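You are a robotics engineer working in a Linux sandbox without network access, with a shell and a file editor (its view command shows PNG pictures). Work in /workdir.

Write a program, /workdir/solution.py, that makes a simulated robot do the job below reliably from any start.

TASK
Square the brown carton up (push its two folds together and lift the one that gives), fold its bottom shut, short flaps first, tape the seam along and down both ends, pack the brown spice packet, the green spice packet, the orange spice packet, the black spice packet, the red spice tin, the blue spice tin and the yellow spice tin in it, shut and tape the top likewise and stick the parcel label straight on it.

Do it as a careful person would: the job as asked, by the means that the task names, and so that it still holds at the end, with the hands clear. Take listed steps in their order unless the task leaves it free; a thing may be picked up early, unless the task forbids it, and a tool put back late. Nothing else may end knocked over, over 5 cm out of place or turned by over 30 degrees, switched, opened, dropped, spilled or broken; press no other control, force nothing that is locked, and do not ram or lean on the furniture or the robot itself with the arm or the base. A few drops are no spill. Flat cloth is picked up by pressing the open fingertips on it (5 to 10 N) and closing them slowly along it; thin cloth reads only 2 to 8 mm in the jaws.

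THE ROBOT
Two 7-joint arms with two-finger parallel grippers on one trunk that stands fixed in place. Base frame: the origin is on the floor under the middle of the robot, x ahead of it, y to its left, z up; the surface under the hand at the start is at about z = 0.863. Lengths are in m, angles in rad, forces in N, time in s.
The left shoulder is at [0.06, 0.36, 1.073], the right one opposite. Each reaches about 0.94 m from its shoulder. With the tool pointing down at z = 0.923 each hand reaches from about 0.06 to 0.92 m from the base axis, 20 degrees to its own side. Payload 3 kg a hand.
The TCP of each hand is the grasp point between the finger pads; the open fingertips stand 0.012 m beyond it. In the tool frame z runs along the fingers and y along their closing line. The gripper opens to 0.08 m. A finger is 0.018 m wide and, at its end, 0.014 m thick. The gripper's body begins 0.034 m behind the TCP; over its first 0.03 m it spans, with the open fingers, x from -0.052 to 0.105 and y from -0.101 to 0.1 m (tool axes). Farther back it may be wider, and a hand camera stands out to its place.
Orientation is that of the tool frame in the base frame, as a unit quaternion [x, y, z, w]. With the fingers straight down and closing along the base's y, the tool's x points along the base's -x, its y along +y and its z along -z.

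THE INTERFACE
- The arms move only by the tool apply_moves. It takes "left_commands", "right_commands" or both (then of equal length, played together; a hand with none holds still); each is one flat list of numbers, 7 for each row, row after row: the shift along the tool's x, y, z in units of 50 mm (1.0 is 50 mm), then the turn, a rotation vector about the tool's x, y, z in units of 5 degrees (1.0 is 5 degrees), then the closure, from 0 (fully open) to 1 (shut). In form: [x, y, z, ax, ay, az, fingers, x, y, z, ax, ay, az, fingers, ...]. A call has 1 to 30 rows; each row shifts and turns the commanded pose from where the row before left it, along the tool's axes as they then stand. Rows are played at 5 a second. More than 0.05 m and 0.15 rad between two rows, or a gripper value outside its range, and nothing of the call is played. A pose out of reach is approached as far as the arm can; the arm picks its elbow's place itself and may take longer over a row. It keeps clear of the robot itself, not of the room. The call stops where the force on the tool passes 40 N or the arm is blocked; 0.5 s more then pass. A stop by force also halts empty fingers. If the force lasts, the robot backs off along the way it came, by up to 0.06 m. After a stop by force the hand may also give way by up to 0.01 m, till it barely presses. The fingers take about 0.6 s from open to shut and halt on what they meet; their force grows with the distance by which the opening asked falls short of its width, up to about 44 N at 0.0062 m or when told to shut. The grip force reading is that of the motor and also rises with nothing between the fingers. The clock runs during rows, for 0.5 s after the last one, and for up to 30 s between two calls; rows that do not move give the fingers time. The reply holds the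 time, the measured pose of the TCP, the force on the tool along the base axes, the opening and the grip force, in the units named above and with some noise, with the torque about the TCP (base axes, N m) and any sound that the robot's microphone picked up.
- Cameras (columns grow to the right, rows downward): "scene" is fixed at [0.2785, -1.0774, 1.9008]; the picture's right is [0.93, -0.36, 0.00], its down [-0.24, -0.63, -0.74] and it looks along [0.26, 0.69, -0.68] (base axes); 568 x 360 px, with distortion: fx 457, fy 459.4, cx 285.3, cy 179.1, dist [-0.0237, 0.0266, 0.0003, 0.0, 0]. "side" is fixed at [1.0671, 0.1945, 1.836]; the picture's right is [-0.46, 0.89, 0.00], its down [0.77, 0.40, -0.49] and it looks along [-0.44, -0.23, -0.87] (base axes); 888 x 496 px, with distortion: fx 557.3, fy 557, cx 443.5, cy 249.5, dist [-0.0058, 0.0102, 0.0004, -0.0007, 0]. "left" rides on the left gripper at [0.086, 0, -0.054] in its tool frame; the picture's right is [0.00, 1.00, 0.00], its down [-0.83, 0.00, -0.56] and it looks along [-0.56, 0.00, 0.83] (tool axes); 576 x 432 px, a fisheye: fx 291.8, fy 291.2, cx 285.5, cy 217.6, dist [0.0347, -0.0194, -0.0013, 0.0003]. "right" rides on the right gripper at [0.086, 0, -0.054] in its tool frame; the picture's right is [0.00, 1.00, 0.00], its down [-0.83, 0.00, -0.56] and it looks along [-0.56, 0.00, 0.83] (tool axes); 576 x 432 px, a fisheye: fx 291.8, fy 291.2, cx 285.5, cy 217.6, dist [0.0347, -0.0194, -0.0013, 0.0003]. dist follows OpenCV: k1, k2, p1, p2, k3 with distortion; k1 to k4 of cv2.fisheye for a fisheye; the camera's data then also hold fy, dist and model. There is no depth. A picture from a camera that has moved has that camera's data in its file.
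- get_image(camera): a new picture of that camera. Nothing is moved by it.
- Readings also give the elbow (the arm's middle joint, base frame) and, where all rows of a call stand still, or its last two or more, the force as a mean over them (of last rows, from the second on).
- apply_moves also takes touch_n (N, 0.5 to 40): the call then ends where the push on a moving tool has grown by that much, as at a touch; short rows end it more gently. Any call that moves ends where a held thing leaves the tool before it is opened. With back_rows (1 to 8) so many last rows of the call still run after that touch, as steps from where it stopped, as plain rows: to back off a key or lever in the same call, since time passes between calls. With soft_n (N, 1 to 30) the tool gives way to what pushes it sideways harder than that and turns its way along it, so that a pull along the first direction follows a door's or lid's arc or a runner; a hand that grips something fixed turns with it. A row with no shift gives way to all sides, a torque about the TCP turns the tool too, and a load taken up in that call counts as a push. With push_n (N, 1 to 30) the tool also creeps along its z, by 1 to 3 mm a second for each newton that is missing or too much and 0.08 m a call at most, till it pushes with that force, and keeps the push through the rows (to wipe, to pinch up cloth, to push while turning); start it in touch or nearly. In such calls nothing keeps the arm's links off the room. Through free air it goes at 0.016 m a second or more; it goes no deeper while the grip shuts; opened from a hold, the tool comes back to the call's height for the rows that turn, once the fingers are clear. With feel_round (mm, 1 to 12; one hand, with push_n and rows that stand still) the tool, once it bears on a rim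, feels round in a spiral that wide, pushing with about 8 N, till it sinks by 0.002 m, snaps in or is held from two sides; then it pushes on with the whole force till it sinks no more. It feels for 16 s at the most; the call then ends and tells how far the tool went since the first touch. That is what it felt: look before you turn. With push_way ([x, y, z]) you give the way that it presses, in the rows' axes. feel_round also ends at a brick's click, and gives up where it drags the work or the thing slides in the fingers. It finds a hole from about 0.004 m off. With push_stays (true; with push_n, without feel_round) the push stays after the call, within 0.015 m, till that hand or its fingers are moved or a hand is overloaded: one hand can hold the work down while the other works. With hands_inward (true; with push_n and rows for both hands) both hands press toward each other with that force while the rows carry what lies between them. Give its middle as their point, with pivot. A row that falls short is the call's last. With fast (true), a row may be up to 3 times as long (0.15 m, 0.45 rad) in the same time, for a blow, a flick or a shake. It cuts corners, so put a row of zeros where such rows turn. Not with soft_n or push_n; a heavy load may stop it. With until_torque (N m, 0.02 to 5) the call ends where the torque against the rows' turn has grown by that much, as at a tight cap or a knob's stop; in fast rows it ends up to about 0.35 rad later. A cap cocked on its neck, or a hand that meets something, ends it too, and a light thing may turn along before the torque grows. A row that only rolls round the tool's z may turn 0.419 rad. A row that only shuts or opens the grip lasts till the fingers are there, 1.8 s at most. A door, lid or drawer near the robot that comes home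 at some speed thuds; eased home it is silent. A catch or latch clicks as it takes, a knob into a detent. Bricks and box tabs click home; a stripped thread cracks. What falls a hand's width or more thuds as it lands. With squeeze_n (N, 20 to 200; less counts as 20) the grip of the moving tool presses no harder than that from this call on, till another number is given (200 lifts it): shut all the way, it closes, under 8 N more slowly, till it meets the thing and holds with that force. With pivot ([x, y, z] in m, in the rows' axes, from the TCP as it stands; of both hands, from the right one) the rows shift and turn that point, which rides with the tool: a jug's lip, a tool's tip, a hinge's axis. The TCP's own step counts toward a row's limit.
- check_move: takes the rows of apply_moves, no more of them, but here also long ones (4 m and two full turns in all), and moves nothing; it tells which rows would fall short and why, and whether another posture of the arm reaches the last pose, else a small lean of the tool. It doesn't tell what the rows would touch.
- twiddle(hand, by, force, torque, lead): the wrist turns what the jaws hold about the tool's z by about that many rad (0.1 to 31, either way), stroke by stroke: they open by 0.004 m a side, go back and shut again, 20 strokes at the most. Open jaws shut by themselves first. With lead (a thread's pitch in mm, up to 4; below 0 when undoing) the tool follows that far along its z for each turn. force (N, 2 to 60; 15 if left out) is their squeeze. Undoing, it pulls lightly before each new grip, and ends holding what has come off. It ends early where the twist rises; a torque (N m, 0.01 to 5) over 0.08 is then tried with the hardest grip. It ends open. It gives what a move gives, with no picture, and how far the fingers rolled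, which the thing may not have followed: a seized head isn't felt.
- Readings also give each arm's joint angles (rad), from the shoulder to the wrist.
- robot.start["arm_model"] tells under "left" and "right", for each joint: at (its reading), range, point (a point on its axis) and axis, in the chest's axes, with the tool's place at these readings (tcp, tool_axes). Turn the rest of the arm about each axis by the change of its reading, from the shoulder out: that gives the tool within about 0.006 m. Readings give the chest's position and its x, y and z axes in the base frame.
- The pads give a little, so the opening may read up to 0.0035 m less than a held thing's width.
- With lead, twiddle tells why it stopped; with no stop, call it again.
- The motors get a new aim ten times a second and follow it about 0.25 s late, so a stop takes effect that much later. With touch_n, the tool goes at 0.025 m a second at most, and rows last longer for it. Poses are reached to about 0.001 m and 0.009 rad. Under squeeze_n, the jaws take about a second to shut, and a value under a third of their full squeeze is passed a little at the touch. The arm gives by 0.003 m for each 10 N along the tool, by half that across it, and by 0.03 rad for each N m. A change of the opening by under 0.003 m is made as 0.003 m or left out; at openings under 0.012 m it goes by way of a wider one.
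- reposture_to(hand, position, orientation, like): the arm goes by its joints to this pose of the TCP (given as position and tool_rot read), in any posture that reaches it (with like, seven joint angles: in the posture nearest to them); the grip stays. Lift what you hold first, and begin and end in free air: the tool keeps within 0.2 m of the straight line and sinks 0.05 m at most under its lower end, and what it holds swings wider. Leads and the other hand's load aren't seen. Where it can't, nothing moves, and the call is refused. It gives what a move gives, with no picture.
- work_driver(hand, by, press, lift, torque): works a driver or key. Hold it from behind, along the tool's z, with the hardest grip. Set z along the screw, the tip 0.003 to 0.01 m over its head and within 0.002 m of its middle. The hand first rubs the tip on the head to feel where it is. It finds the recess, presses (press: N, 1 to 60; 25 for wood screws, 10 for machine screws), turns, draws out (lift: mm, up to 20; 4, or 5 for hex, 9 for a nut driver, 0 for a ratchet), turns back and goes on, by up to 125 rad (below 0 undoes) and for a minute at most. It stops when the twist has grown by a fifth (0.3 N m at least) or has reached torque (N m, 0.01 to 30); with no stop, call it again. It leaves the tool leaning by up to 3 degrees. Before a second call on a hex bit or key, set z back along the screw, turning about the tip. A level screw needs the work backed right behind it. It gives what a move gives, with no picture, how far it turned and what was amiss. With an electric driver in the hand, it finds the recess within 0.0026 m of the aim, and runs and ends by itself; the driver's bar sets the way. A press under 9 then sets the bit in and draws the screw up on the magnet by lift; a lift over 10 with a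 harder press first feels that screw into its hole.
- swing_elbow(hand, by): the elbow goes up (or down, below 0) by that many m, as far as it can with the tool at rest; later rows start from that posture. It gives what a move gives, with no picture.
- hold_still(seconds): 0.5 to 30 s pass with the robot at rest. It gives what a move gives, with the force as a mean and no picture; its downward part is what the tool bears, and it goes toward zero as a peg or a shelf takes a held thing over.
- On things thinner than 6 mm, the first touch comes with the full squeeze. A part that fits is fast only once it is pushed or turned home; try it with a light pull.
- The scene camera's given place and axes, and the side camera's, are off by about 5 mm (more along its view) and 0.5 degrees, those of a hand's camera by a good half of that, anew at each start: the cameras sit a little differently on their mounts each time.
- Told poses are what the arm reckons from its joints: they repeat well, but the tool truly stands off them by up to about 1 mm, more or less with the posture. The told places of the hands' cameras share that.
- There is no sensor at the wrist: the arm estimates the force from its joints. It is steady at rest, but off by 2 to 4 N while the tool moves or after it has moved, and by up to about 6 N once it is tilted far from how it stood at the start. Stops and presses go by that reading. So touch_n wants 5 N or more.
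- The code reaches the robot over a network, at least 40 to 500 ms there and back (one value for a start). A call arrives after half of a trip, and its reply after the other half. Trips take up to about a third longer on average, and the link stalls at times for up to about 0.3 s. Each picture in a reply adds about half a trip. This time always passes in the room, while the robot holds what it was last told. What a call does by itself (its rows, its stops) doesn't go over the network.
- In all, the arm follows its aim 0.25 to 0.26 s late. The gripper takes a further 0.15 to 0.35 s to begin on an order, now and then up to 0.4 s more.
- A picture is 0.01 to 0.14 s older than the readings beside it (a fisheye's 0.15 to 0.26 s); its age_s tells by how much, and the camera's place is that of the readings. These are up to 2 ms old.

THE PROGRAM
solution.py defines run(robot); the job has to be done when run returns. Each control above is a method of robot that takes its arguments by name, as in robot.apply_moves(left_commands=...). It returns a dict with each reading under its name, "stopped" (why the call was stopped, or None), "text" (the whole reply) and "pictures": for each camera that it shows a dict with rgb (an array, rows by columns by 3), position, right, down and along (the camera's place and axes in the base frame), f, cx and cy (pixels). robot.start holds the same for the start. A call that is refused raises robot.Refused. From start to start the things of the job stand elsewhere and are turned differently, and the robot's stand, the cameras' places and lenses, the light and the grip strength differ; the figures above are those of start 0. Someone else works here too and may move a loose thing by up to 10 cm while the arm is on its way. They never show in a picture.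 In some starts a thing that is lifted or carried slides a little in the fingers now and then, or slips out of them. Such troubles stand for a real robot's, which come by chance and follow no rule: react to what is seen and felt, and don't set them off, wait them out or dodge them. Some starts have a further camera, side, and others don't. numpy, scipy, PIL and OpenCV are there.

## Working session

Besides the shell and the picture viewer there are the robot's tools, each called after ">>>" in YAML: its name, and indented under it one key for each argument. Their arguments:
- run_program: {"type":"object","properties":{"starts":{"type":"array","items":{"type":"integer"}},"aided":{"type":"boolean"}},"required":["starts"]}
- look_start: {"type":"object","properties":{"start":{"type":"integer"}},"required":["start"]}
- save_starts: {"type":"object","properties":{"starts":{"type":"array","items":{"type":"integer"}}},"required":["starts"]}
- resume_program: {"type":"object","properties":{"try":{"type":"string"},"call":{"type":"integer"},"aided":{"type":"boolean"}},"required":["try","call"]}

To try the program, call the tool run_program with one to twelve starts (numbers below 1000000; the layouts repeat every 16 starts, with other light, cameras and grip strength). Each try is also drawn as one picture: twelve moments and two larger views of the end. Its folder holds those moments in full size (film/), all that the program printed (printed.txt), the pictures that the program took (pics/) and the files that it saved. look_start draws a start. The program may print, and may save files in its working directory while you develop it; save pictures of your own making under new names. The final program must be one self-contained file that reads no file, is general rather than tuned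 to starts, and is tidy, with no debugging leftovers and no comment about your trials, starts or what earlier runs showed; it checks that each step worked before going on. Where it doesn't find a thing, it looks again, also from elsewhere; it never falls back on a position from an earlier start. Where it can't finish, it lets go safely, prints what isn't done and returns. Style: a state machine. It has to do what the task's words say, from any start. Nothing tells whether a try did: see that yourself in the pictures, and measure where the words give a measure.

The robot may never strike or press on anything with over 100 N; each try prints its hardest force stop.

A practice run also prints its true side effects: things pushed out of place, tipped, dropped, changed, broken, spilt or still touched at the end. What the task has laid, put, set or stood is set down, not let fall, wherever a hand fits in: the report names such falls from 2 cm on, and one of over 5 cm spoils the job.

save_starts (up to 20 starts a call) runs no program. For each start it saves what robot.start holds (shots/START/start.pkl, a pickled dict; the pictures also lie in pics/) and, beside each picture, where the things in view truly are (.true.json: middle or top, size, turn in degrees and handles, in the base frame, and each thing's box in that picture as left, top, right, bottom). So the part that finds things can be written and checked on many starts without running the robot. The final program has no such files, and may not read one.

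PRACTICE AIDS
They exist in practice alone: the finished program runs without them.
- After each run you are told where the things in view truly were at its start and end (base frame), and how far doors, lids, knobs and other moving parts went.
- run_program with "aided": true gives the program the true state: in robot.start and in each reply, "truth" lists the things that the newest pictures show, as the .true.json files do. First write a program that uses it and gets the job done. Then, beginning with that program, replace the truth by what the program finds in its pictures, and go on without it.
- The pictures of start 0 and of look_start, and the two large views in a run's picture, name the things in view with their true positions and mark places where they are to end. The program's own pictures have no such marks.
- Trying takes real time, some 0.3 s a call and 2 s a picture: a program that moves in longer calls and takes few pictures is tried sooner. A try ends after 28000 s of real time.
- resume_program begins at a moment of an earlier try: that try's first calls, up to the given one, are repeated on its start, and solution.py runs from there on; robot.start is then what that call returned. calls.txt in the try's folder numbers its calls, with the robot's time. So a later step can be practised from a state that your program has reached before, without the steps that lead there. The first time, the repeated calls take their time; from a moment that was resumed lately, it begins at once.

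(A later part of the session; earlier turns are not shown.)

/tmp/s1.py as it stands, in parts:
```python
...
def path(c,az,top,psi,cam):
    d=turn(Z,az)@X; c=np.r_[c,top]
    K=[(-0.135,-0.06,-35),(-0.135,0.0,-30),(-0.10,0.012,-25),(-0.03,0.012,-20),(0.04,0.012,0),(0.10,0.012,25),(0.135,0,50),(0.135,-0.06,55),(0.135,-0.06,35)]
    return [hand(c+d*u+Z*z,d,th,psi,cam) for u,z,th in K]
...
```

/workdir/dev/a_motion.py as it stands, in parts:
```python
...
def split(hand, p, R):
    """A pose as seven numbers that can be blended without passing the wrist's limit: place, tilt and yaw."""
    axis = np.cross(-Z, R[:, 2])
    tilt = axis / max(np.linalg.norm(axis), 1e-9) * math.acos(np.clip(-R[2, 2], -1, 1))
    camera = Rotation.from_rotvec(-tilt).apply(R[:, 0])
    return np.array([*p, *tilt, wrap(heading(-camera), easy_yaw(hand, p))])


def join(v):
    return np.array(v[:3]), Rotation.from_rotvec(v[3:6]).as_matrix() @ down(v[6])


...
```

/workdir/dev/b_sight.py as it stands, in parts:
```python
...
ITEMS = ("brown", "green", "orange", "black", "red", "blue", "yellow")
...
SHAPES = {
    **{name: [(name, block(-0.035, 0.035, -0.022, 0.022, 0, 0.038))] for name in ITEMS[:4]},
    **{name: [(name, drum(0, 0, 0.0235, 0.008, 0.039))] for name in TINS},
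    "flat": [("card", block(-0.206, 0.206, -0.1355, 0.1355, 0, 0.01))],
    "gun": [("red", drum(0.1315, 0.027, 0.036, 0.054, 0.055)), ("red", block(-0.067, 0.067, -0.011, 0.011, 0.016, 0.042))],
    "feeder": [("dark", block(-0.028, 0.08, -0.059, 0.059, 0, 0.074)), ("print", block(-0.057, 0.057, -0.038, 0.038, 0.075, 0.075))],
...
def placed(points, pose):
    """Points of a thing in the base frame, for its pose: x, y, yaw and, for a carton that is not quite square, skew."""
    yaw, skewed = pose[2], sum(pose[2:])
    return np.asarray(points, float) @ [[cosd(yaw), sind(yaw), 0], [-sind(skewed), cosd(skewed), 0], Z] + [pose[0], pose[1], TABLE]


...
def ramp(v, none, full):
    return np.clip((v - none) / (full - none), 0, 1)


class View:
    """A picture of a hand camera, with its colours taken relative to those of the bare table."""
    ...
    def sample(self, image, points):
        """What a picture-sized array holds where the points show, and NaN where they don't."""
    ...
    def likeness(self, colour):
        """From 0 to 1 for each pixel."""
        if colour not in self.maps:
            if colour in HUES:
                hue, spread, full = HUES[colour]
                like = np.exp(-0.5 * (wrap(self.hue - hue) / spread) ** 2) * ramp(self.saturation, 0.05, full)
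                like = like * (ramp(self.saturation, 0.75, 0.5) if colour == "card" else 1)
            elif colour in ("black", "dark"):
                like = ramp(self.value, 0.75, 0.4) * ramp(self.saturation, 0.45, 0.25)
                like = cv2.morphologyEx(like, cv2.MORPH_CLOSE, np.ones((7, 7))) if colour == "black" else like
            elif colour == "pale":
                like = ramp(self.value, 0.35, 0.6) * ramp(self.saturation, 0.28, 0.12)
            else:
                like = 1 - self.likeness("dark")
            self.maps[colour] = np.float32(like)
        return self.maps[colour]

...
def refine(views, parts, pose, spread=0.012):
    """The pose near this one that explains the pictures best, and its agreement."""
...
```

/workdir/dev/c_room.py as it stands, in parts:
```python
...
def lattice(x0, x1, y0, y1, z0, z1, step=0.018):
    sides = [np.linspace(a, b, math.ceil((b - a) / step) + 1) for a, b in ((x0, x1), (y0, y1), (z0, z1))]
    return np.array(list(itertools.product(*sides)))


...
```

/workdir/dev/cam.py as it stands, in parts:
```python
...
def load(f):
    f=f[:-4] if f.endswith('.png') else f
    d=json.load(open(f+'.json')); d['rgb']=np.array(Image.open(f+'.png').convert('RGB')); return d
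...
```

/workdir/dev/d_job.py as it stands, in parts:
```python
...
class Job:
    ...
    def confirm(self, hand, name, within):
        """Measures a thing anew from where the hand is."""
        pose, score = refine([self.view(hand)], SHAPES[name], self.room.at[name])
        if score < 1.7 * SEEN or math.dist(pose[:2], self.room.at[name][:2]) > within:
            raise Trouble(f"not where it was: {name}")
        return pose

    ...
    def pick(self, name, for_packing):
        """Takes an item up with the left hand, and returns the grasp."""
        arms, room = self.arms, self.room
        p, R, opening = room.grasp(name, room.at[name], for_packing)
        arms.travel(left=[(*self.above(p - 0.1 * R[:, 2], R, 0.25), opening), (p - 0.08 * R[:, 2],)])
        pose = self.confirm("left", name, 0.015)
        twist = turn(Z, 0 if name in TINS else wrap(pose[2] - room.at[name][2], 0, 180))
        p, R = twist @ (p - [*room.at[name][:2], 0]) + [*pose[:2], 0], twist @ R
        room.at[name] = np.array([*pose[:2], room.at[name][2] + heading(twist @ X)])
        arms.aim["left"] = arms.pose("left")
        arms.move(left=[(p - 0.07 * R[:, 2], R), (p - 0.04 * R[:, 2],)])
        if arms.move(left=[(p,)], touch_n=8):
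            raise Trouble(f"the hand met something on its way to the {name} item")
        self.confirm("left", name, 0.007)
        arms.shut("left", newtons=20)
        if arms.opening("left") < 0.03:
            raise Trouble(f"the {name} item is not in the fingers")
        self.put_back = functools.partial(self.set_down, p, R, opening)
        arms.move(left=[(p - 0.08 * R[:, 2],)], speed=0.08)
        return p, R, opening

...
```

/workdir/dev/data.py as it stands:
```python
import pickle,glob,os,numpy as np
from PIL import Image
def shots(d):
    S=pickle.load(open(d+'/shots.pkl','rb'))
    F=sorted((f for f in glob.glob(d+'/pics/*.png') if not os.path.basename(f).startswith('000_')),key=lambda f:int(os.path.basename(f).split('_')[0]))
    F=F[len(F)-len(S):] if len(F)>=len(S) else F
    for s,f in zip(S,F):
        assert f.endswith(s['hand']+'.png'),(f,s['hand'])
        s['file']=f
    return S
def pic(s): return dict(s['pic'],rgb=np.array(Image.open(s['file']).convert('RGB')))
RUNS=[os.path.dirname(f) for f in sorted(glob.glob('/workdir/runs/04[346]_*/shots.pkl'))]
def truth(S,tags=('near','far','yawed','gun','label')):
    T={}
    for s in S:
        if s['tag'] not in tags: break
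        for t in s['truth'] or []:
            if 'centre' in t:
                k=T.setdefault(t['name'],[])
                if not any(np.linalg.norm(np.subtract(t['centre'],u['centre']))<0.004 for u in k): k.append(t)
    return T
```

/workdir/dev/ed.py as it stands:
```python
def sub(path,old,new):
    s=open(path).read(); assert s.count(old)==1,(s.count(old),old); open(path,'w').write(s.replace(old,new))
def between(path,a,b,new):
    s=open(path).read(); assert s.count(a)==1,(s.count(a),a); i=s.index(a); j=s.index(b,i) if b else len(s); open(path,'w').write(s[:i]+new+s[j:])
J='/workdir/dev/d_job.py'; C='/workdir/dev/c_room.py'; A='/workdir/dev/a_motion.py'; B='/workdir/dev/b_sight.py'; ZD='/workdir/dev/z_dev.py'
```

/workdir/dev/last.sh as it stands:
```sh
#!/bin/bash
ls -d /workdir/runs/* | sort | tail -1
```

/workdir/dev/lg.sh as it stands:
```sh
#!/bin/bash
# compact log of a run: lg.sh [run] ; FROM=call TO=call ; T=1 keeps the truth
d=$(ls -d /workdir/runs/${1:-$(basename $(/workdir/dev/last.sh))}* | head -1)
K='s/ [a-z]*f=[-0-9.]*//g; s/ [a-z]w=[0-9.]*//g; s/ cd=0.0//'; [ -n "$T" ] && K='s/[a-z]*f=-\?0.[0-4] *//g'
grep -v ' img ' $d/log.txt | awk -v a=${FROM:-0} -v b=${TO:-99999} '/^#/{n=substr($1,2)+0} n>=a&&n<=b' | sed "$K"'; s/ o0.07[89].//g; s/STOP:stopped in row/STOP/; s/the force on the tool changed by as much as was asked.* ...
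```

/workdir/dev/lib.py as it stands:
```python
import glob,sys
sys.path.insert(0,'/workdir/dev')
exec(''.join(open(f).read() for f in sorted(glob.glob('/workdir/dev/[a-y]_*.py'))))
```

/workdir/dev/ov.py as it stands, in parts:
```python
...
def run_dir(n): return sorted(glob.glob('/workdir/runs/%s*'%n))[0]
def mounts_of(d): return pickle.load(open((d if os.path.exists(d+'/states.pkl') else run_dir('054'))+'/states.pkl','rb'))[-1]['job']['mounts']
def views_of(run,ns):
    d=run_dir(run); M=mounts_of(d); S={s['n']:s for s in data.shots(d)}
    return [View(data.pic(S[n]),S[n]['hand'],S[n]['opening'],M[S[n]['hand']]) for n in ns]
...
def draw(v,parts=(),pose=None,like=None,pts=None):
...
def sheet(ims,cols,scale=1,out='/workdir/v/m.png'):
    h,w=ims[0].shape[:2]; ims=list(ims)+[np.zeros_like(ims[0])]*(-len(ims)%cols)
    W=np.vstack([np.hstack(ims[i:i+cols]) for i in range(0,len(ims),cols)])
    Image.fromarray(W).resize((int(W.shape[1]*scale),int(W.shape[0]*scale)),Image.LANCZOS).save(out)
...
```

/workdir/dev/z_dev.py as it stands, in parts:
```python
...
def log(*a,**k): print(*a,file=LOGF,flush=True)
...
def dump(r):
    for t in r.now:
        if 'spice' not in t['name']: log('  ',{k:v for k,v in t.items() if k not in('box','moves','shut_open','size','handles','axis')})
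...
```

View /workdir/v/m.png

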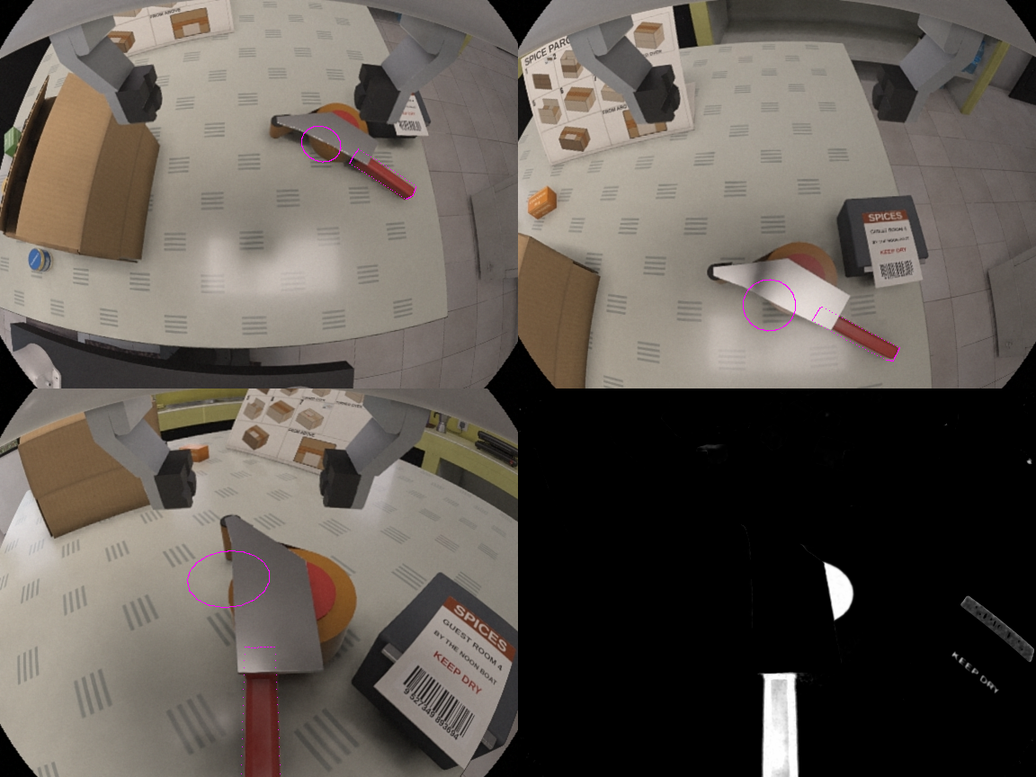

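```bash
cd /workdir && FROM=131 TO=150 W=190 SED='s/ C(.*t90//' dev/lg.sh 072_start30; python3 - <<'E'
import json
for s,rng in (('30',range(130,142)),('21',range(170,176))):
  print(s)
  for l in open('/workdir/runs/072_start%s/readings.txt'%s):
    d=json.loads(l)
    if d['n'] in rng: print(d['n'],d['right_position'],d['right_joint angles'],d['right_elbow'])
E
```

```text
#131  t344 R(0.2780,0.0341,1.1100) F(-2.7,0.2,-4.8) o0.0224  heard: rip, rip
#132  t347 R(0.2471,0.0359,1.2305) F(1.2,-0.9,-6.0) o0.0224  heard: snap
#133  t349 L(0.5051,0.2039,1.1704) F(0.4,-0.9,1.6)  
#134  t352 R(0.4502,-0.1988,1.2488) F(0.7,-1.1,-6.3) o0.0221  
#135  t354 R(0.4531,-0.2083,1.2444) F(0.4,-0.9,-5.6) o0.0221  right SHORT: row 4 (row 4: joint 5, 6 at its end (1 is at the shoulder); short by 0.014 m and 0.14 rad)
#136  t355 R(0.4541,-0.1928,1.2424) F(1.7,-0.5,-4.9) o0.0221  
!! tape: a pose was out of reach
#138  t357 R(0.4557,-0.1985,1.2397) F(0.8,-0.9,-6.4) o0.0221  right SHORT: row 3 (row 3: joint 5, 6 at its end (1 is at the shoulder); short by 0.008 m and 0.07 rad)
#139  t358 R(0.4556,-0.1980,1.2398) F(1.0,-0.9,-6.3) o0.0221  
#140  t360 L(0.5062,0.2238,1.2042) F(2.0,-1.3,-0.4)  
#141  t364 R(0.4521,-0.2056,1.2403) F(0.5,-1.0,-6.5) o0.0397  right SHORT: row 5 (row 5: joint 5, 6 at its end (1 is at the shoulder); short by 0.012 m and 0.017 rad)
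#142  t364 L(0.5062,0.2235,1.2041) F(1.5,-2.3,1.4)  
#143  t366 R(0.4520,-0.2056,1.2403) F(0.5,-1.0,-6.4) o0.0397  
== tape (bottom, try 1) @143
#144  t367 L(0.5081,0.2226,1.2122) F(0.7,0.7,1.2) R(0.4523,-0.2042,1.2407) F(1.5,-0.9,-1.5) o0.0416  right SHORT: row 2 (row 2: joint 5, 6 at its end (1 is at the shoulder); short by 0.007 m
!! tape: a pose was out of reach
#146  t370 L(0.5088,0.2419,1.2469) F(0.6,0.1,1.8)  
#147  t372 R(0.4487,-0.2115,1.2410) F(0.7,-0.4,-5.8) o0.0583  right SHORT: row 5 (row 5: joint 5, 6 at its end (1 is at the shoulder); short by 0.012 m and 0.017 rad)
#148  t373 L(0.5084,0.2424,1.2465) F(-0.7,0.0,1.3)  
#149  t374 R(0.4488,-0.2115,1.2411) F(0.7,-0.4,-5.8) o0.0583  
== tape (bottom, try 2) @149
#150  t375 L(0.5102,0.2404,1.2510) F(2.9,0.7,3.3) R(0.4497,-0.2107,1.2416) F(1.2,-0.3,-7.0) o0.0583  right SHORT: row 2 (row 2: joint 5, 6 at its end (1 is at the shoulder); short by 0.007 m
!! tape: a pose was out of reach
30
130 [0.264, 0.0348, 1.1617] [1.454, -0.709, -0.374, 2.693, 2.662, 0.312, -0.792] [0.073, -0.51, 1.3632]
131 [0.278, 0.0341, 1.11] [1.456, -0.621, -0.464, 2.758, 2.62, 0.471, -0.799] [0.0819, -0.487, 1.373]
132 [0.2471, 0.0359, 1.2305] [1.391, -0.759, -0.197, 2.585, 2.585, 0.147, -0.583] [0.0481, -0.5189, 1.358]
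133 [0.2476, 0.0359, 1.23] [1.391, -0.759, -0.197, 2.587, 2.585, 0.148, -0.581] [0.0471, -0.519, 1.358]
134 [0.4502, -0.1988, 1.2488] [1.85, -1.614, -0.911, 2.262, 2.44, -0.572, -1.946] [0.2101, -0.6478, 1.1101]
135 [0.4531, -0.2083, 1.2444] [1.721, -1.353, -1.03, 2.173, 2.859, -0.571, -2.351] [0.174, -0.646, 1.183]
136 [0.4541, -0.1928, 1.2424] [1.754, -1.358, -1.018, 2.185, 2.793, -0.543, -2.279] [0.184, -0.642, 1.1821]
138 [0.4557, -0.1985, 1.2397] [1.726, -1.283, -1.03, 2.161, 2.854, -0.574, -2.335] [0.175, -0.6371, 1.2031]
139 [0.4556, -0.198, 1.2398] [1.726, -1.283, -1.03, 2.161, 2.852, -0.572, -2.334] [0.175, -0.6371, 1.2031]
140 [0.4556, -0.1981, 1.2398] [1.726, -1.283, -1.03, 2.161, 2.852, -0.574, -2.334] [0.175, -0.6371, 1.2031]
141 [0.4521, -0.2056, 1.2403] [1.702, -1.293, -1.019, 2.173, 2.854, -0.579, -2.321] [0.1679, -0.6401, 1.2012]
21
170 [0.2556, 0.0399, 1.2325] [0.379, -0.981, 0.634, 2.733, 2.196, 0.702, 0.353] [-0.168, -0.398, 1.304]
171 [0.2567, 0.04, 1.2323] [0.377, -0.979, 0.634, 2.731, 2.196, 0.702, 0.351] [-0.1668, -0.398, 1.305]
172 [0.4505, -0.1978, 1.2509] [-0.016, -0.658, -0.028, 2.656, 1.655, 1.337, -0.435] [-0.068, -0.3599, 1.3743]
173 [0.539, -0.4337, 0.9649] [-0.511, -0.112, 0.367, 2.569, 0.157, 0.459, -0.3] [0.1109, -0.355, 1.396]
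174 [0.5383, -0.434, 0.9494] [-0.511, -0.075, 0.365, 2.578, 0.15, 0.419, -0.297] [0.121, -0.3599, 1.3941]
175 [0.541, -0.4353, 0.9477] [-0.511, -0.063, 0.363, 2.573, 0.152, 0.408, -0.3] [0.124, -0.3619, 1.393]
```

```bash
cd /workdir && python3 - <<'E'
import json
for s,rng in (('30',[20,60,75,84,93,*range(96,131,2)]),):
  print(s)
  for l in open('/workdir/runs/072_start%s/readings.txt'%s):
    d=json.loads(l)
    if d['n'] in rng: print(d['n'],d['tag'],[round(x,2) for x in d['right_position']],[round(x,2) for x in d['right_joint angles']],[round(x,2) for x in d['right_elbow']])
import glob,numpy as np
print('J1,J3,J6 at the lowest end-wall pose; min J6')
for f in sorted(glob.glob('/workdir/runs/072*/readings.txt')):
    D=[json.loads(l) for l in open(f)]
    print(f[18:25],[(d['n'],[round(d['right_joint angles'][i],2) for i in (0,2,4,5)]) for d,e in zip(D,D[1:]) if d['tag']=='tape' and d['right_position'][0]<0.3 and e['right_position'][0]>0.3])
E
cat dev/kin.py | head -60; grep -c swing_elbow runs/072*/log.txt
```

```text
30
20 clear [0.54, -0.34, 1.22] [0.1, -0.28, -0.01, 1.99, -0.16, 1.42, -1.62] [0.05, -0.36, 1.4]
60 stand [0.47, -0.17, 1.0] [-0.54, -0.55, 0.92, 2.85, -0.82, -0.14, -1.82] [-0.01, -0.24, 1.37]
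75 place [0.66, 0.01, 1.12] [0.21, 0.55, 0.49, 1.24, -0.26, 1.41, -0.82] [0.27, -0.27, 1.3]
84 fold [0.69, 0.01, 1.18] [0.22, 0.52, 0.51, 1.19, -0.41, 1.32, -0.8] [0.26, -0.27, 1.31]
93 fold [0.53, -0.13, 1.18] [1.49, -0.52, -1.01, 2.18, 0.02, 0.96, -1.05] [0.12, -0.48, 1.37]
98 tape [0.73, -0.47, 1.04] [0.77, 0.63, -1.14, 1.74, 0.75, 0.98, -0.55] [0.27, -0.27, 1.31]
100 tape [0.74, -0.47, 0.95] [0.6, 0.82, -1.01, 1.58, 0.74, 1.15, -0.52] [0.32, -0.27, 1.26]
102 tape [0.74, -0.47, 0.91] [0.57, 0.87, -0.95, 1.6, 0.77, 1.1, -0.53] [0.32, -0.27, 1.24]
104 tape [0.74, -0.43, 0.91] [0.65, 0.86, -0.97, 1.62, 0.78, 1.1, -0.48] [0.32, -0.25, 1.24]
106 tape [0.73, -0.43, 1.04] [0.84, 0.61, -1.14, 1.76, 0.71, 0.97, -0.48] [0.26, -0.25, 1.31]
108 tape [0.73, -0.43, 0.95] [0.76, 0.71, -1.0, 1.83, 0.84, 0.82, -0.56] [0.28, -0.24, 1.28]
112 tape [0.75, -0.44, 0.89] [0.68, 0.84, -0.91, 1.75, 0.96, 0.76, -0.6] [0.31, -0.24, 1.25]
114 tape [0.75, -0.43, 1.14] [0.81, 0.59, -1.2, 1.53, 0.64, 1.19, -0.39] [0.26, -0.27, 1.32]
116 tape [0.55, -0.2, 1.25] [2.24, 0.44, -2.42, 2.38, 1.84, 1.66, -0.46] [0.05, -0.26, 1.39]
118 tape [0.63, 0.02, 1.34] [2.32, -0.16, -1.79, 1.74, 1.39, 0.79, 0.64] [0.17, -0.35, 1.38]
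120 tape [0.73, 0.02, 1.16] [2.73, -0.74, -2.11, 1.52, 0.9, 0.81, 1.44] [0.31, -0.39, 1.28]
122 tape [0.61, 0.02, 1.24] [2.23, -0.34, -1.64, 1.93, 1.3, 0.72, 0.88] [0.19, -0.4, 1.37]
124 tape [0.61, 0.02, 1.24] [2.23, -0.34, -1.64, 1.93, 1.31, 0.72, 0.86] [0.19, -0.4, 1.37]
126 tape [0.54, 0.02, 1.24] [1.82, -0.39, -1.16, 2.14, 1.36, 0.6, 0.82] [0.16, -0.43, 1.38]
128 tape [0.45, 0.03, 1.18] [1.76, -0.56, -0.95, 2.39, 1.95, 0.36, -0.39] [0.15, -0.47, 1.37]
130 tape [0.26, 0.03, 1.16] [1.45, -0.71, -0.37, 2.69, 2.66, 0.31, -0.79] [0.07, -0.51, 1.36]
J1,J3,J6 at the lowest end-wall pose; min J6
start16 [(134, [0.63, 0.46, 2.27, 0.5]), (378, [0.56, 0.53, 2.49, 0.65])]
start17 [(158, [0.51, 0.55, 2.24, 0.58]), (410, [0.56, 0.56, 2.55, 0.62])]
start19 [(254, [0.36, 0.65, 2.23, 0.68]), (510, [0.54, 0.56, 2.51, 0.65]), (573, [0.69, 0.41, 2.55, 0.59])]
start21 [(171, [0.38, 0.63, 2.2, 0.7]), (387, [0.63, 0.48, 2.53, 0.61])]
start22 [(351, [0.31, 0.69, 2.22, 0.73]), (570, [0.54, 0.57, 2.54, 0.64])]
start24 []
start27 [(125, [0.38, 0.64, 2.21, 0.69])]
start30 [(133, [1.39, -0.2, 2.58, 0.15])]
import pickle,numpy as np,math
from scipy.spatial.transform import Rotation as Ro
_s=pickle.load(open('/workdir/shots/12/start.pkl','rb'))
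CH=np.array(_s['chest position'])
def rot(a,t):
    x,y,z=a; c,s=math.cos(t),math.sin(t); C=1-c
    return np.array([[c+x*x*C,x*y*C-z*s,x*z*C+y*s],[y*x*C+z*s,c+y*y*C,y*z*C-x*s],[z*x*C-y*s,z*y*C+x*s,c+z*z*C]])
class Arm:
    def __init__(s,h):
        m=_s['arm_model'][h]; s.at=np.array(m['at']); s.ax=np.array(m['axis']); s.ax/=np.linalg.norm(s.ax,axis=1)[:,None]
        s.pt=np.array(m['point'])+CH; s.tcp=np.array(m['tcp'])+CH; s.R=Ro.from_matrix(np.array(m['tool_axes']).T).as_matrix(); s.rg=np.array(m['range']); s.h=h
    def fk(s,q):
        R=np.eye(3); t=np.zeros(3); P=[];A=[]
        for i in range(7):
            P.append(R@s.pt[i]+t); A.append(R@s.ax[i])
            Q=rot(s.ax[i],q[i]-s.at[i]); t=t+R@(s.pt[i]-Q@s.pt[i]); R=R@Q
        return R@s.tcp+t,R@s.R,np.array(P),np.array(A)
    def ik(s,p,R,q,it=60,pull=0.0):
        q=np.array(q,float); mid=s.rg.mean(1); half=(s.rg[:,1]-s.rg[:,0])/2
        for k in range(it):
            c,C,P,A=s.fk(q); e=np.r_[p-c,0.3*Ro.from_matrix(R@C.T).as_rotvec()]
            if np.linalg.norm(e)<2e-4 and (pull==0 or k>10): return q,True
            J=np.r_[np.cross(A,c-P).T,0.3*A.T]; Ji=J.T@np.linalg.inv(J@J.T+1e-4*np.eye(6))
            d=Ji@e
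            if pull and k<10:
                u=(q-mid)/half; d+=(np.eye(7)-Ji@J)@(-pull*u**7)
            m=np.abs(d).max(); q=np.clip(q+d*min(1,0.4/max(m,1e-9)),s.rg[:,0],s.rg[:,1])
        return q,np.linalg.norm(e)<1e-3
    def margin(s,q): return np.minimum(q-s.rg[:,0],s.rg[:,1]-q).min()
    def sols(s,p,R,n=40,seed=0):
        g=np.random.default_rng(seed); o=[]
        for _ in range(n):
            q,ok=s.ik(p,R,g.uniform(s.rg[:,0],s.rg[:,1]),pull=0.3)
            if ok: o.append(q)
        return sorted(o,key=lambda q:-s.margin(q))
    def show(s,q):
        c,C,P,A=s.fk(q); return 'q=%s m=%.2f elb=%s wr=%s'%(np.round(q,2).tolist(),s.margin(q),np.round(P[3],2).tolist(),np.round(P[4],2).tolist())
ARM={h:Arm(h) for h in('left','right')}
def follow(h,poses,q,pull=0.2):
    a=ARM[h]; o=[]
    for p,R in poses:
        q,ok=a.ik(np.array(p,float),R,q,pull=pull); o.append((q,ok))
    return o
def balls(h,q):
    "spheres (centre, radius) covering the arm"
    c,C,P,A=ARM[h].fk(q); o=[]
    def seg(p,q,r,n): o.extend((p+(q-p)*t,r) for t in np.linspace(0,1,n))
    seg(P[1]-[0,0,0.25],P[1],0.07,3); seg(P[1],P[2],0.065,5); seg(P[2],P[3],0.065,2)
    f=P[4]-A[4]*np.dot(P[4]-P[3],A[4]); seg(P[3],f,0.062,2); seg(f,P[4],0.058,7)
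    w=c-0.207*C[:,2]; seg(P[4],w,0.058,2); seg(w-0.04*C[:,2],c-0.12*C[:,2],0.047,4)
    seg(c+C@[0,-0.075,-0.068],c+C@[0,0.075,-0.068],0.033,5); o.append((c+C@[0.09,0,-0.066],0.026)); o.append((c+C@[-0.04,0,-0.063],0.024)); o.append((c+C@[0,0,-0.01],0.02))
    return np.array([x[0] for x in o]),np.array([x[1] for x in o])
def gap(a,b): return (np.linalg.norm(a[0][:,None]-b[0][None],axis=2)-a[1][:,None]-b[1][None]).min()
runs/072_start16/log.txt:3
runs/072_start17/log.txt:1
runs/072_start19/log.txt:10
runs/072_start21/log.txt:6
runs/072_start22/log.txt:12
runs/072_start24/log.txt:3
runs/072_start27/log.txt:1
runs/072_start30/log.txt:1
```

```bash
cd /workdir && grep -E "moved|^!!" runs/072_start27/log.txt | tail -12 | tr '\n' ';'; echo; for n in brown green orange black red blue yellow; do echo -n "$n: "; grep -h "^.. $n moved" runs/072*/log.txt | awk '{print $NF}' | sort -n | tr '\n' ' ' | cut -c1-150; echo; done; grep -B3 -m1 "^!! pack" runs/072_start27/log.txt | cut -c1-100; grep -B3 -m1 "^!! pack" runs/072_start17/log.txt| cut -c1-100; grep -B3 -m1 "^!! clear" runs/072_start22/log.txt| cut -c1-100
```

```text
.. black moved (1,2,0) score 0.59;.. black moved (-2,4,7) score 0.11;!! pack: not where it was: black;.. black moved (1,2,0) score 0.59;.. black moved (-3,3,6) score 0.12;!! pack: not where it was: black;.. black moved (1,2,-0) score 0.59;.. black moved (-2,4,9) score 0.11;!! pack: not where it was: black;.. black moved (1,2,-0) score 0.58;.. black moved (-3,2,8) score 0.11;!! pack: not where it was: black;
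brown: 0.52 0.54 0.55 0.59 0.60 0.64 0.64 0.67 0.67 0.68 0.69 0.69 0.69 0.71 0.71 0.72 0.73 0.74 0.75 0.76 0.77 0.78 0.87 0.87 

green: 0.64 0.66 0.70 0.71 0.72 0.72 0.74 0.74 0.77 0.80 0.81 0.83 0.83 0.84 0.85 0.85 0.85 0.86 

orange: 0.42 0.44 0.44 0.51 0.51 0.55 0.55 0.56 0.56 0.57 0.58 0.60 0.61 0.64 0.66 0.66 0.68 0.69 0.70 0.73 0.73 0.76 

black: 0.11 0.11 0.11 0.11 0.12 0.28 0.31 0.42 0.57 0.58 0.59 0.59 0.59 0.59 0.61 0.67 0.69 0.72 0.73 0.82 

red: 0.00 0.46 0.48 0.52 0.53 0.54 0.55 0.55 0.55 0.55 0.55 0.56 0.60 0.64 0.65 0.70 

blue: 0.28 0.45 0.47 0.49 0.51 0.54 0.55 0.55 0.56 0.58 0.58 0.58 0.58 0.60 0.61 0.61 0.62 0.63 0.64 0.71 0.72 0.73 

yellow: 0.34 0.39 0.40 0.47 0.48 0.57 0.58 0.59 0.63 0.64 0.65 0.66 0.75 0.78 

#219  t556 L(0.5905,0.3427,0.8898) F(-0.8,0.0,0.4) o0.0629 C(0.471,-0.123,0.915) y143 t90 bbf=90.1 b
#220 img left C(0.471,-0.123,0.915) y143 t90 bbf=90.1 btf=1.4 bw=90.1 ftf=-1.0 ltf=-1.5 rw=89.9
.. black moved (-1,5,5) score 0.11
!! pack: not where it was: black
#305  t815 L(0.6174,0.3063,0.8886) F(0.4,-0.4,0.7) o0.0660 C(0.472,-0.122,0.915) y142 t90 bbf=90.1 b
#306 img left C(0.472,-0.122,0.915) y142 t90 bbf=90.1 btf=1.4 bw=91.2 ftf=0.6 ltf=-1.5 ud=0.0
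.. blue moved (-2,-7,32) score 0.28
!! pack: not where it was: blue
#33  t75 L(0.5221,0.1453,0.8894) F(2.1,-0.5,0.7) o0.0652 C(0.635,-0.093,0.865) y-168 t0 bbf=0.0 bw=1
#34 img left C(0.635,-0.093,0.865) y-168 t0 bbf=0.0 bw=178.0 fbf=0.0 lbf=0.0 lw=2.0 rbf=-0.0
.. red moved (13,-8,1) score 0.00
!! clear: not where it was: red
```

```bash
cd /workdir && cat > v/t13.py <<'E'
exec(open('/workdir/dev/ov.py').read())
ims=[];im2=[]
for run,n,name in (('072_start27',220,'black'),('072_start17',306,'blue'),('072_start22',34,'red')):
    S=pickle.load(open(run_dir(run)+'/states.pkl','rb'))
    pose=[s for s in S if s['n']<n][-1]['at'][name]
    v,=views_of(run,[n]); ims.append(draw(v,SHAPES[name],pose)); im2.append(draw(v,SHAPES[name],pose,like=name))
sheet(ims+im2,3,0.7)
E
python3 v/t13.py
```

```text
(no output)
```

View /workdir/v/m.png

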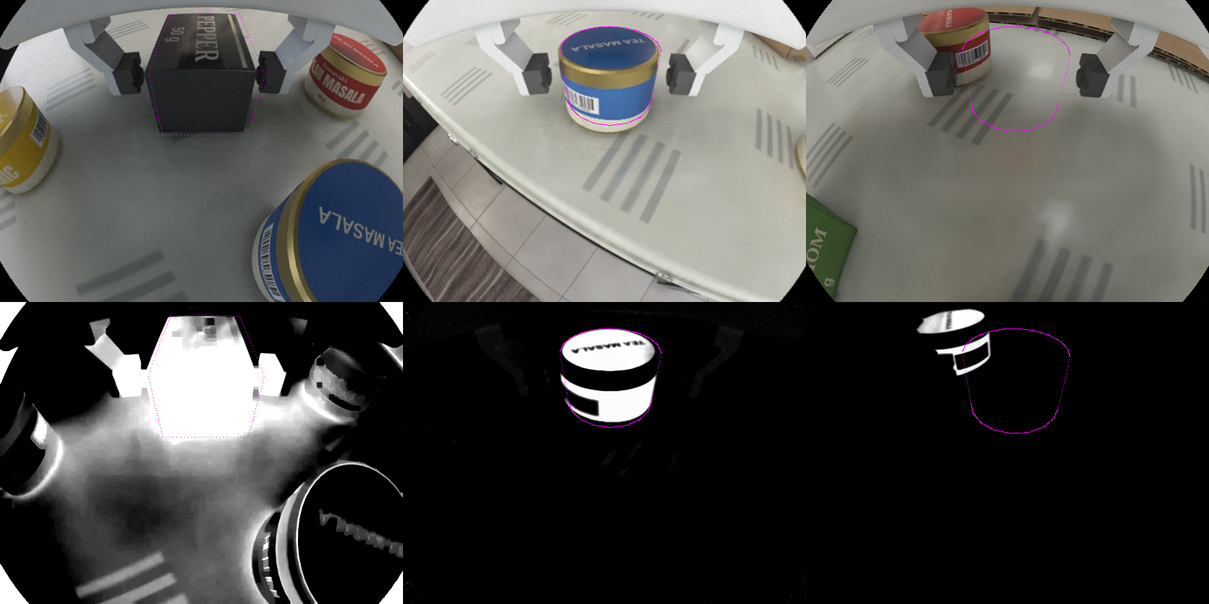

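```bash
cd /workdir && cat > v/t14.py <<'E'
exec(open('/workdir/dev/ov.py').read())
import re
rows=[]
for d in sorted(glob.glob('/workdir/runs/072*'))+sorted(glob.glob('/workdir/runs/071*')):
    run=os.path.basename(d); L=open(d+'/log.txt').read().split('\n'); S=pickle.load(open(d+'/states.pkl','rb')); sh={s['n']:s for s in data.shots(d)}
    for i,l in enumerate(L):
        m=re.match(r'\.\. (\w+) moved',l)
        if m and m.group(1) in ITEMS:
            n=int(L[i-1].split()[0][1:]); name=m.group(1); s=sh[n]
            c=[t for t in (s['truth'] or []) if 'spice' in t['name']]
            old=[q for q in S if q['n']<n][-1]['at'][name]
            v,=views_of(run,[n]); tcp=v.eye
            if not c: continue
            t=min(c,key=lambda t:math.dist(t['centre'][:2],old[:2]))
            rows.append((run,n,name,v.picture,s['opening'],mounts_of(d)['left'],np.array([*t['centre'][:2],t['yaw']]),old))
pickle.dump(rows,open('/workdir/v/closeups.pkl','wb'))
for run,n,name,pic,op,mount,true,old in rows:
    if name=='black':
        v=View(pic,'left',op,mount); P=lambda pts:np.nanmedian(v.sample(v.value,placed(pts,old)[None]))
        print(run,n,'%.2f'%v.eye[2],'top %.2f'%P(lattice(-.03,.03,-.018,.018,.038,.038,.005)),'ends %.2f %.2f'%(P(lattice(.035,.035,-.018,.018,.005,.03,.005)),P(lattice(-.035,-.035,-.018,.018,.005,.03,.005))),'table %.2f %.2f'%(P(lattice(.04,.045,-.018,.018,0,0,.005)),P(lattice(-.045,-.04,-.018,.018,0,0,.005))))
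E
python3 v/t14.py 2>/dev/null
```

```text
072_start16 228 1.02 top 0.31 ends 0.35 0.25 table 0.32 0.76
072_start16 231 0.94 top 1.00 ends 1.14 0.23 table 0.93 0.67
072_start17 270 1.03 top 0.68 ends 0.41 0.47 table 0.80 0.50
072_start17 273 0.95 top 0.34 ends 0.41 0.33 table 0.81 0.30
072_start19 387 1.02 top 0.29 ends 0.26 0.30 table 0.60 0.29
072_start19 390 0.94 top 0.38 ends 0.29 0.40 table 0.64 0.32
072_start21 265 1.03 top 0.54 ends 0.41 0.43 table 0.79 0.47
072_start21 268 0.95 top 0.35 ends 0.39 0.34 table 0.79 0.32
072_start22 446 1.02 top 0.27 ends 0.28 0.25 table 0.25 0.68
072_start22 449 0.94 top 0.22 ends 0.23 0.24 table 0.27 0.60
072_start27 217 1.02 top 0.29 ends 0.22 0.36 table 0.48 0.37
072_start27 220 0.95 top 0.31 ends 0.23 0.36 table 0.51 0.27
072_start27 234 1.02 top 0.29 ends 0.22 0.31 table 0.48 0.40
072_start27 237 0.94 top 0.29 ends 0.23 0.35 table 0.50 0.25
072_start27 251 1.02 top 0.29 ends 0.22 0.31 table 0.49 0.38
072_start27 254 0.94 top 0.32 ends 0.23 0.37 table 0.51 0.27
072_start27 268 1.02 top 0.29 ends 0.22 0.30 table 0.48 0.37
072_start27 271 0.95 top 0.29 ends 0.23 0.35 table 0.51 0.26
072_start27 285 1.02 top 0.28 ends 0.22 0.30 table 0.47 0.31
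072_start27 288 0.94 top 0.30 ends 0.23 0.35 table 0.51 0.27
071_start23 260 1.02 top 0.39 ends 0.43 0.27 table 0.42 0.68
071_start23 263 0.94 top 1.20 ends 1.25 0.29 table 1.17 0.67
```

```bash
cd /workdir && python3 - <<'E'
exec(open('dev/ed.py').read())
sub(B,'''            elif colour in ("black", "dark"):
                like = ramp(self.value, 0.75, 0.4) * ramp(self.saturation, 0.45, 0.25)
                like = cv2.morphologyEx(like, cv2.MORPH_CLOSE, np.ones((7, 7))) if colour == "black" else like
''','''            elif colour == "black":
                like = cv2.morphologyEx(ramp(self.value, 0.75, 0.27) * ramp(self.saturation, 0.45, 0.25), cv2.MORPH_CLOSE, np.ones((7, 7)))
            elif colour == "dark":
                like = ramp(self.value, 0.75, 0.4) * ramp(self.saturation, 0.45, 0.25)
''')
sub(J,'''        self.confirm("left", name, 0.007)
''','''        self.confirm("left", name, 0.015)
''')
E
cat > v/t15.py <<'E'
exec(open('/workdir/dev/ov.py').read())
o=collections.defaultdict(list)
for run,n,name,pic,op,mount,true,old in pickle.load(open('/workdir/v/closeups.pkl','rb')):
    if name!='black': continue
    v=View(pic,'left',op,mount); p,s=refine([v],SHAPES[name],old); o[name].append('%.2f/%d'%(s,1e3*math.dist(p[:2],old[:2])))
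for k in o: print(k,' '.join(o[k]))
E
python3 v/t15.py; cat v/t3.py | head -40
```

```text
black 0.75/0 0.49/1 0.51/0 0.47/1 0.70/1 0.38/0 0.58/2 0.47/2 0.70/0 0.32/0 0.61/1 0.20/2 0.61/0 0.19/1 0.62/0 0.20/1 0.61/0 0.20/0 0.62/0 0.19/1 0.66/1 0.50/2
exec(open('/workdir/dev/lib.py').read())
import data,time,cam
ALL=np.ones(AREA.shape[:2],bool); E={0:[],1:[]}
for d in data.RUNS:
    S=data.shots(d); T=data.truth(S)
    if not any(s['tag']=='yawed' for s in S): continue
    V=[View(data.pic(s),s['hand'],0.08,np.zeros(6)) for s in S if s['tag'] in('near','far','yawed')]
    P={n:search(V,SHAPES[n],[0] if n in TINS else range(0,180,20),ALL)[0] for n in('brown','green','orange','blue','yellow')}
    C={n:min(T['spice tin' if n in TINS else 'spice packet'],key=lambda t:np.hypot(*(P[n][:2]-t['centre'][:2])))['centre'][:2] for n in P}
    c=T['brown carton'][0]; C['flat']=(np.array(c['centre'])+0.085*turn(Z,c['yaw'])@X)[:2]; P['flat']=np.array([*C['flat'],c['yaw']])
    c=T['red tape gun'][0]; C['gun']=(np.array(c['centre'])-turn(Z,c['yaw'])@[0.097,0.017,0])[:2]; P['gun']=np.array([*C['gun'],c['yaw']])
    for k in(0,1):
        if k:
            t=time.time(); M=find_mounts(V); print(d[-2:],'%.1fs'%(time.time()-t),{h:(m*1e3).round(1).tolist() for h,m in M.items()})
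        e=[(refine([v for v in V if v.hand==('right' if n in('gun','flat') else 'left')][:2],SHAPES[n],P[n])[0][:2]-C[n])*1e3 for n in P]; E[k].append(e)
        print('    ',np.round(e).astype(int).tolist())
for k in E: print(np.mean(E[k],0).round(1).tolist(),np.std(E[k],0).round(1).tolist())
```

```bash
cd /workdir && FROM=170 TO=192 W=230 T=1 dev/lg.sh 072_start17 | sed 's/ [a-z]*f=[-0-9.]*//g'; echo; FROM=579 TO=591 W=200 SED='s/ C(.*t90//' dev/lg.sh 072_start22
```

```text
#170  t462 L(0.5467,0.1352,0.9709) F(-1.9,2.8,1.1) o0.0801 R(0.5330,-0.1019,0.9798) F(-2.5,3.1,0.4) o0.0801 C(0.534,-0.070,0.999) y-3 t90 bw=91.3  
#171  t463 L(0.5479,0.1351,0.9775) F(-1.7,2.6,0.3) o0.0801 R(0.5336,-0.1025,0.9776) F(-2.4,3.1,0.3) o0.0801 C(0.534,-0.070,0.999) y-3 t90 bw=91.3  
#172  t465 L(0.5483,0.1198,0.9778) F(-1.7,12.5,0.1) o0.0801 R(0.5352,-0.0870,0.9775) F(-3.0,-5.4,0.3) o0.0801 C(0.534,-0.070,0.999) y-3 t90 bw=91.3  
#173  t468 L(0.5482,0.1170,1.0528) F(1.3,13.1,1.7) o0.0801 R(0.5365,-0.0843,1.0517) F(-2.3,-4.2,0.6) o0.0801 C(0.534,-0.070,1.040) y-3 t90 bw=91.3  
#174  t474 L(0.5482,0.1168,1.0516) F(-0.1,14.8,-0.1) o0.0801 R(0.5366,-0.0847,1.0520) F(-1.2,-4.7,0.2) o0.0801 C(0.537,-0.071,1.065) y176 t89 bw=91.3  
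#175  t476 L(0.5477,0.1169,1.0520) F(-1.6,14.9,2.7) o0.0801 R(0.5365,-0.0846,1.0518) F(-3.0,-5.6,1.6) o0.0801 C(0.540,-0.071,1.064) y177 t89 bw=91.3  
#176  t479 L(0.5480,0.1193,0.9798) F(-1.8,5.2,2.1) o0.0801 R(0.5363,-0.0859,0.9783) F(-0.2,3.9,0.7) o0.0801 C(0.541,-0.070,0.915) y176 t90 bw=91.2 STOP 10 (right hand): the force on the to
!! flip: stopped in row 10 (right hand): the force on the tool passed its limit at 40 N (the readings are from after the stop); the commanded pose is now the measured one
#178  t482 L(0.5482,0.1194,0.9391) F(-1.1,6.1,2.5) o0.0801 R(0.5352,-0.0867,0.9391) F(-1.3,1.7,1.9) o0.0801 C(0.541,-0.070,0.915) y176 t90 bw=91.2 STOP 4 (right hand): touch
#179  t484 L(0.5507,0.1579,0.9528) F(-1.1,4.0,3.0) o0.0801 C(0.541,-0.069,0.915) y176 t90 bw=91.2  
#180  t487 R(0.5333,-0.1238,0.9522) F(-1.9,3.5,1.1) o0.0801 C(0.541,-0.069,0.915) y176 t90 bw=91.2  
#181  t489 L(0.5497,0.1576,1.1433) F(-0.5,6.4,2.0) o0.0801 C(0.541,-0.069,0.915) y176 t90 rw=88.8  
#182  t491 R(0.5339,-0.1238,1.1435) F(-0.7,2.3,-2.0) o0.0801 C(0.541,-0.069,0.915) y176 t90 bw=91.2 rw=88.8  
== flip (bottom, try 1) @182
#183  t497 L(0.5293,0.2119,1.3122) F(-0.4,0.6,-1.4) o0.0801 R(0.5313,-0.2087,1.3128) F(-0.9,2.1,-0.1) o0.0801 C(0.541,-0.069,0.915) y176 t90 bw=91.2  
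-- carton (0.545,0.018,176.210,1.043) key 90 err(-2,-0,0.2)
#186  t501 L(0.5558,0.1852,1.1455) F(-2.2,-0.6,-1.6) o0.0801 R(0.5347,-0.1487,1.1452) F(0.4,-0.4,-0.5) o0.0801 C(0.541,-0.069,0.915) y176 t90 bw=91.2  
#187  t505 L(0.5524,0.1361,0.9781) F(-1.5,3.9,1.3) o0.0801 R(0.5379,-0.1006,0.9788) F(-0.9,1.4,-0.1) o0.0801 C(0.541,-0.069,0.915) y176 t90 bw=91.2 
#188  t506 L(0.5527,0.1364,0.9778) F(-1.2,4.1,1.2) o0.0801 R(0.5373,-0.1013,0.9772) F(-0.6,1.3,-0.5) o0.0801 C(0.541,-0.069,0.915) y176 t90 bw=91.2  
#189  t508 L(0.5533,0.1208,0.9782) F(-1.1,12.0,1.6) o0.0801 R(0.5397,-0.0853,0.9776) F(-0.5,-5.9,0.4) o0.0801 C(0.541,-0.069,0.915) y176 t90 bw=91.2 
#190  t510 L(0.5520,0.1153,1.0537) F(-1.0,8.5,0.8) o0.0801 R(0.5385,-0.0798,1.0525) F(-3.4,1.3,-0.7) o0.0801 C(0.513,-0.066,0.943) y177 t89 bw=91.2  
#191  t518 L(0.5528,0.1155,1.0527) F(-0.5,9.6,3.1) o0.0801 R(0.5388,-0.0805,1.0520) F(-3.5,-0.4,1.0) o0.0801 C(0.416,-0.061,0.933) y176 t90 bw=91.2 lw=88.8  
#192  t519 L(0.5524,0.1149,1.0526) F(-0.4,9.9,2.8) o0.0801 R(0.5389,-0.0806,1.0517) F(-1.6,-0.4,1.3) o0.0801 C(0.417,-0.061,0.939) y176 t90 bw=91.2 lw=88.8  

#580  t1288 L(0.5300,0.2100,1.3047) F(2.3,2.0,-0.1) R(0.6181,-0.5712,1.1566) F(0.1,-1.1,0.1)  
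.. feeder moved (-1,-1,-0) score 0.60
#582  t1294 R(0.6306,-0.5701,0.9867) F(0.6,-0.2,-0.5) o0.0400  
#583  t1294 R(0.6308,-0.5703,0.9879) F(0.5,-0.3,-0.2) o0.0400  
#584  t1297 R(0.6489,-0.5697,0.9471) F(-0.3,-0.7,-1.2) o0.0400  
#585  t1299 R(0.6476,-0.5694,0.9488) F(-2.9,0.1,3.4) o0.0097 STOP 2 (right hand): the force on the tool passed its limit at 40 N (the readings are from after the 
!! label: stopped in row 2 (right hand): the force on the tool passed its limit at 40 N (the readings are from after the stop); the commanded pose is now the measured one
#587  t1301 L(0.5298,0.2246,1.3413) F(1.9,2.8,-1.7)  
#588  t1303 R(0.6219,-0.5705,0.9762) F(1.3,-0.6,-0.9) o0.0259  
#589  t1304 L(0.5297,0.2246,1.3414) F(2.0,3.1,-1.5)  
#590  t1306 R(0.6226,-0.5712,1.1406) F(0.1,-0.8,-1.7) o0.0259  
== label (top, try 1) @590
#591  t1309 L(0.5297,0.2094,1.3124) F(2.8,2.7,0.3) R(0.5325,-0.2094,1.3106) F(-0.1,-1.7,-1.2)  
-- carton (0.538,0.020,175.684,0.201) key 90 err(0,1,-0.3)
```

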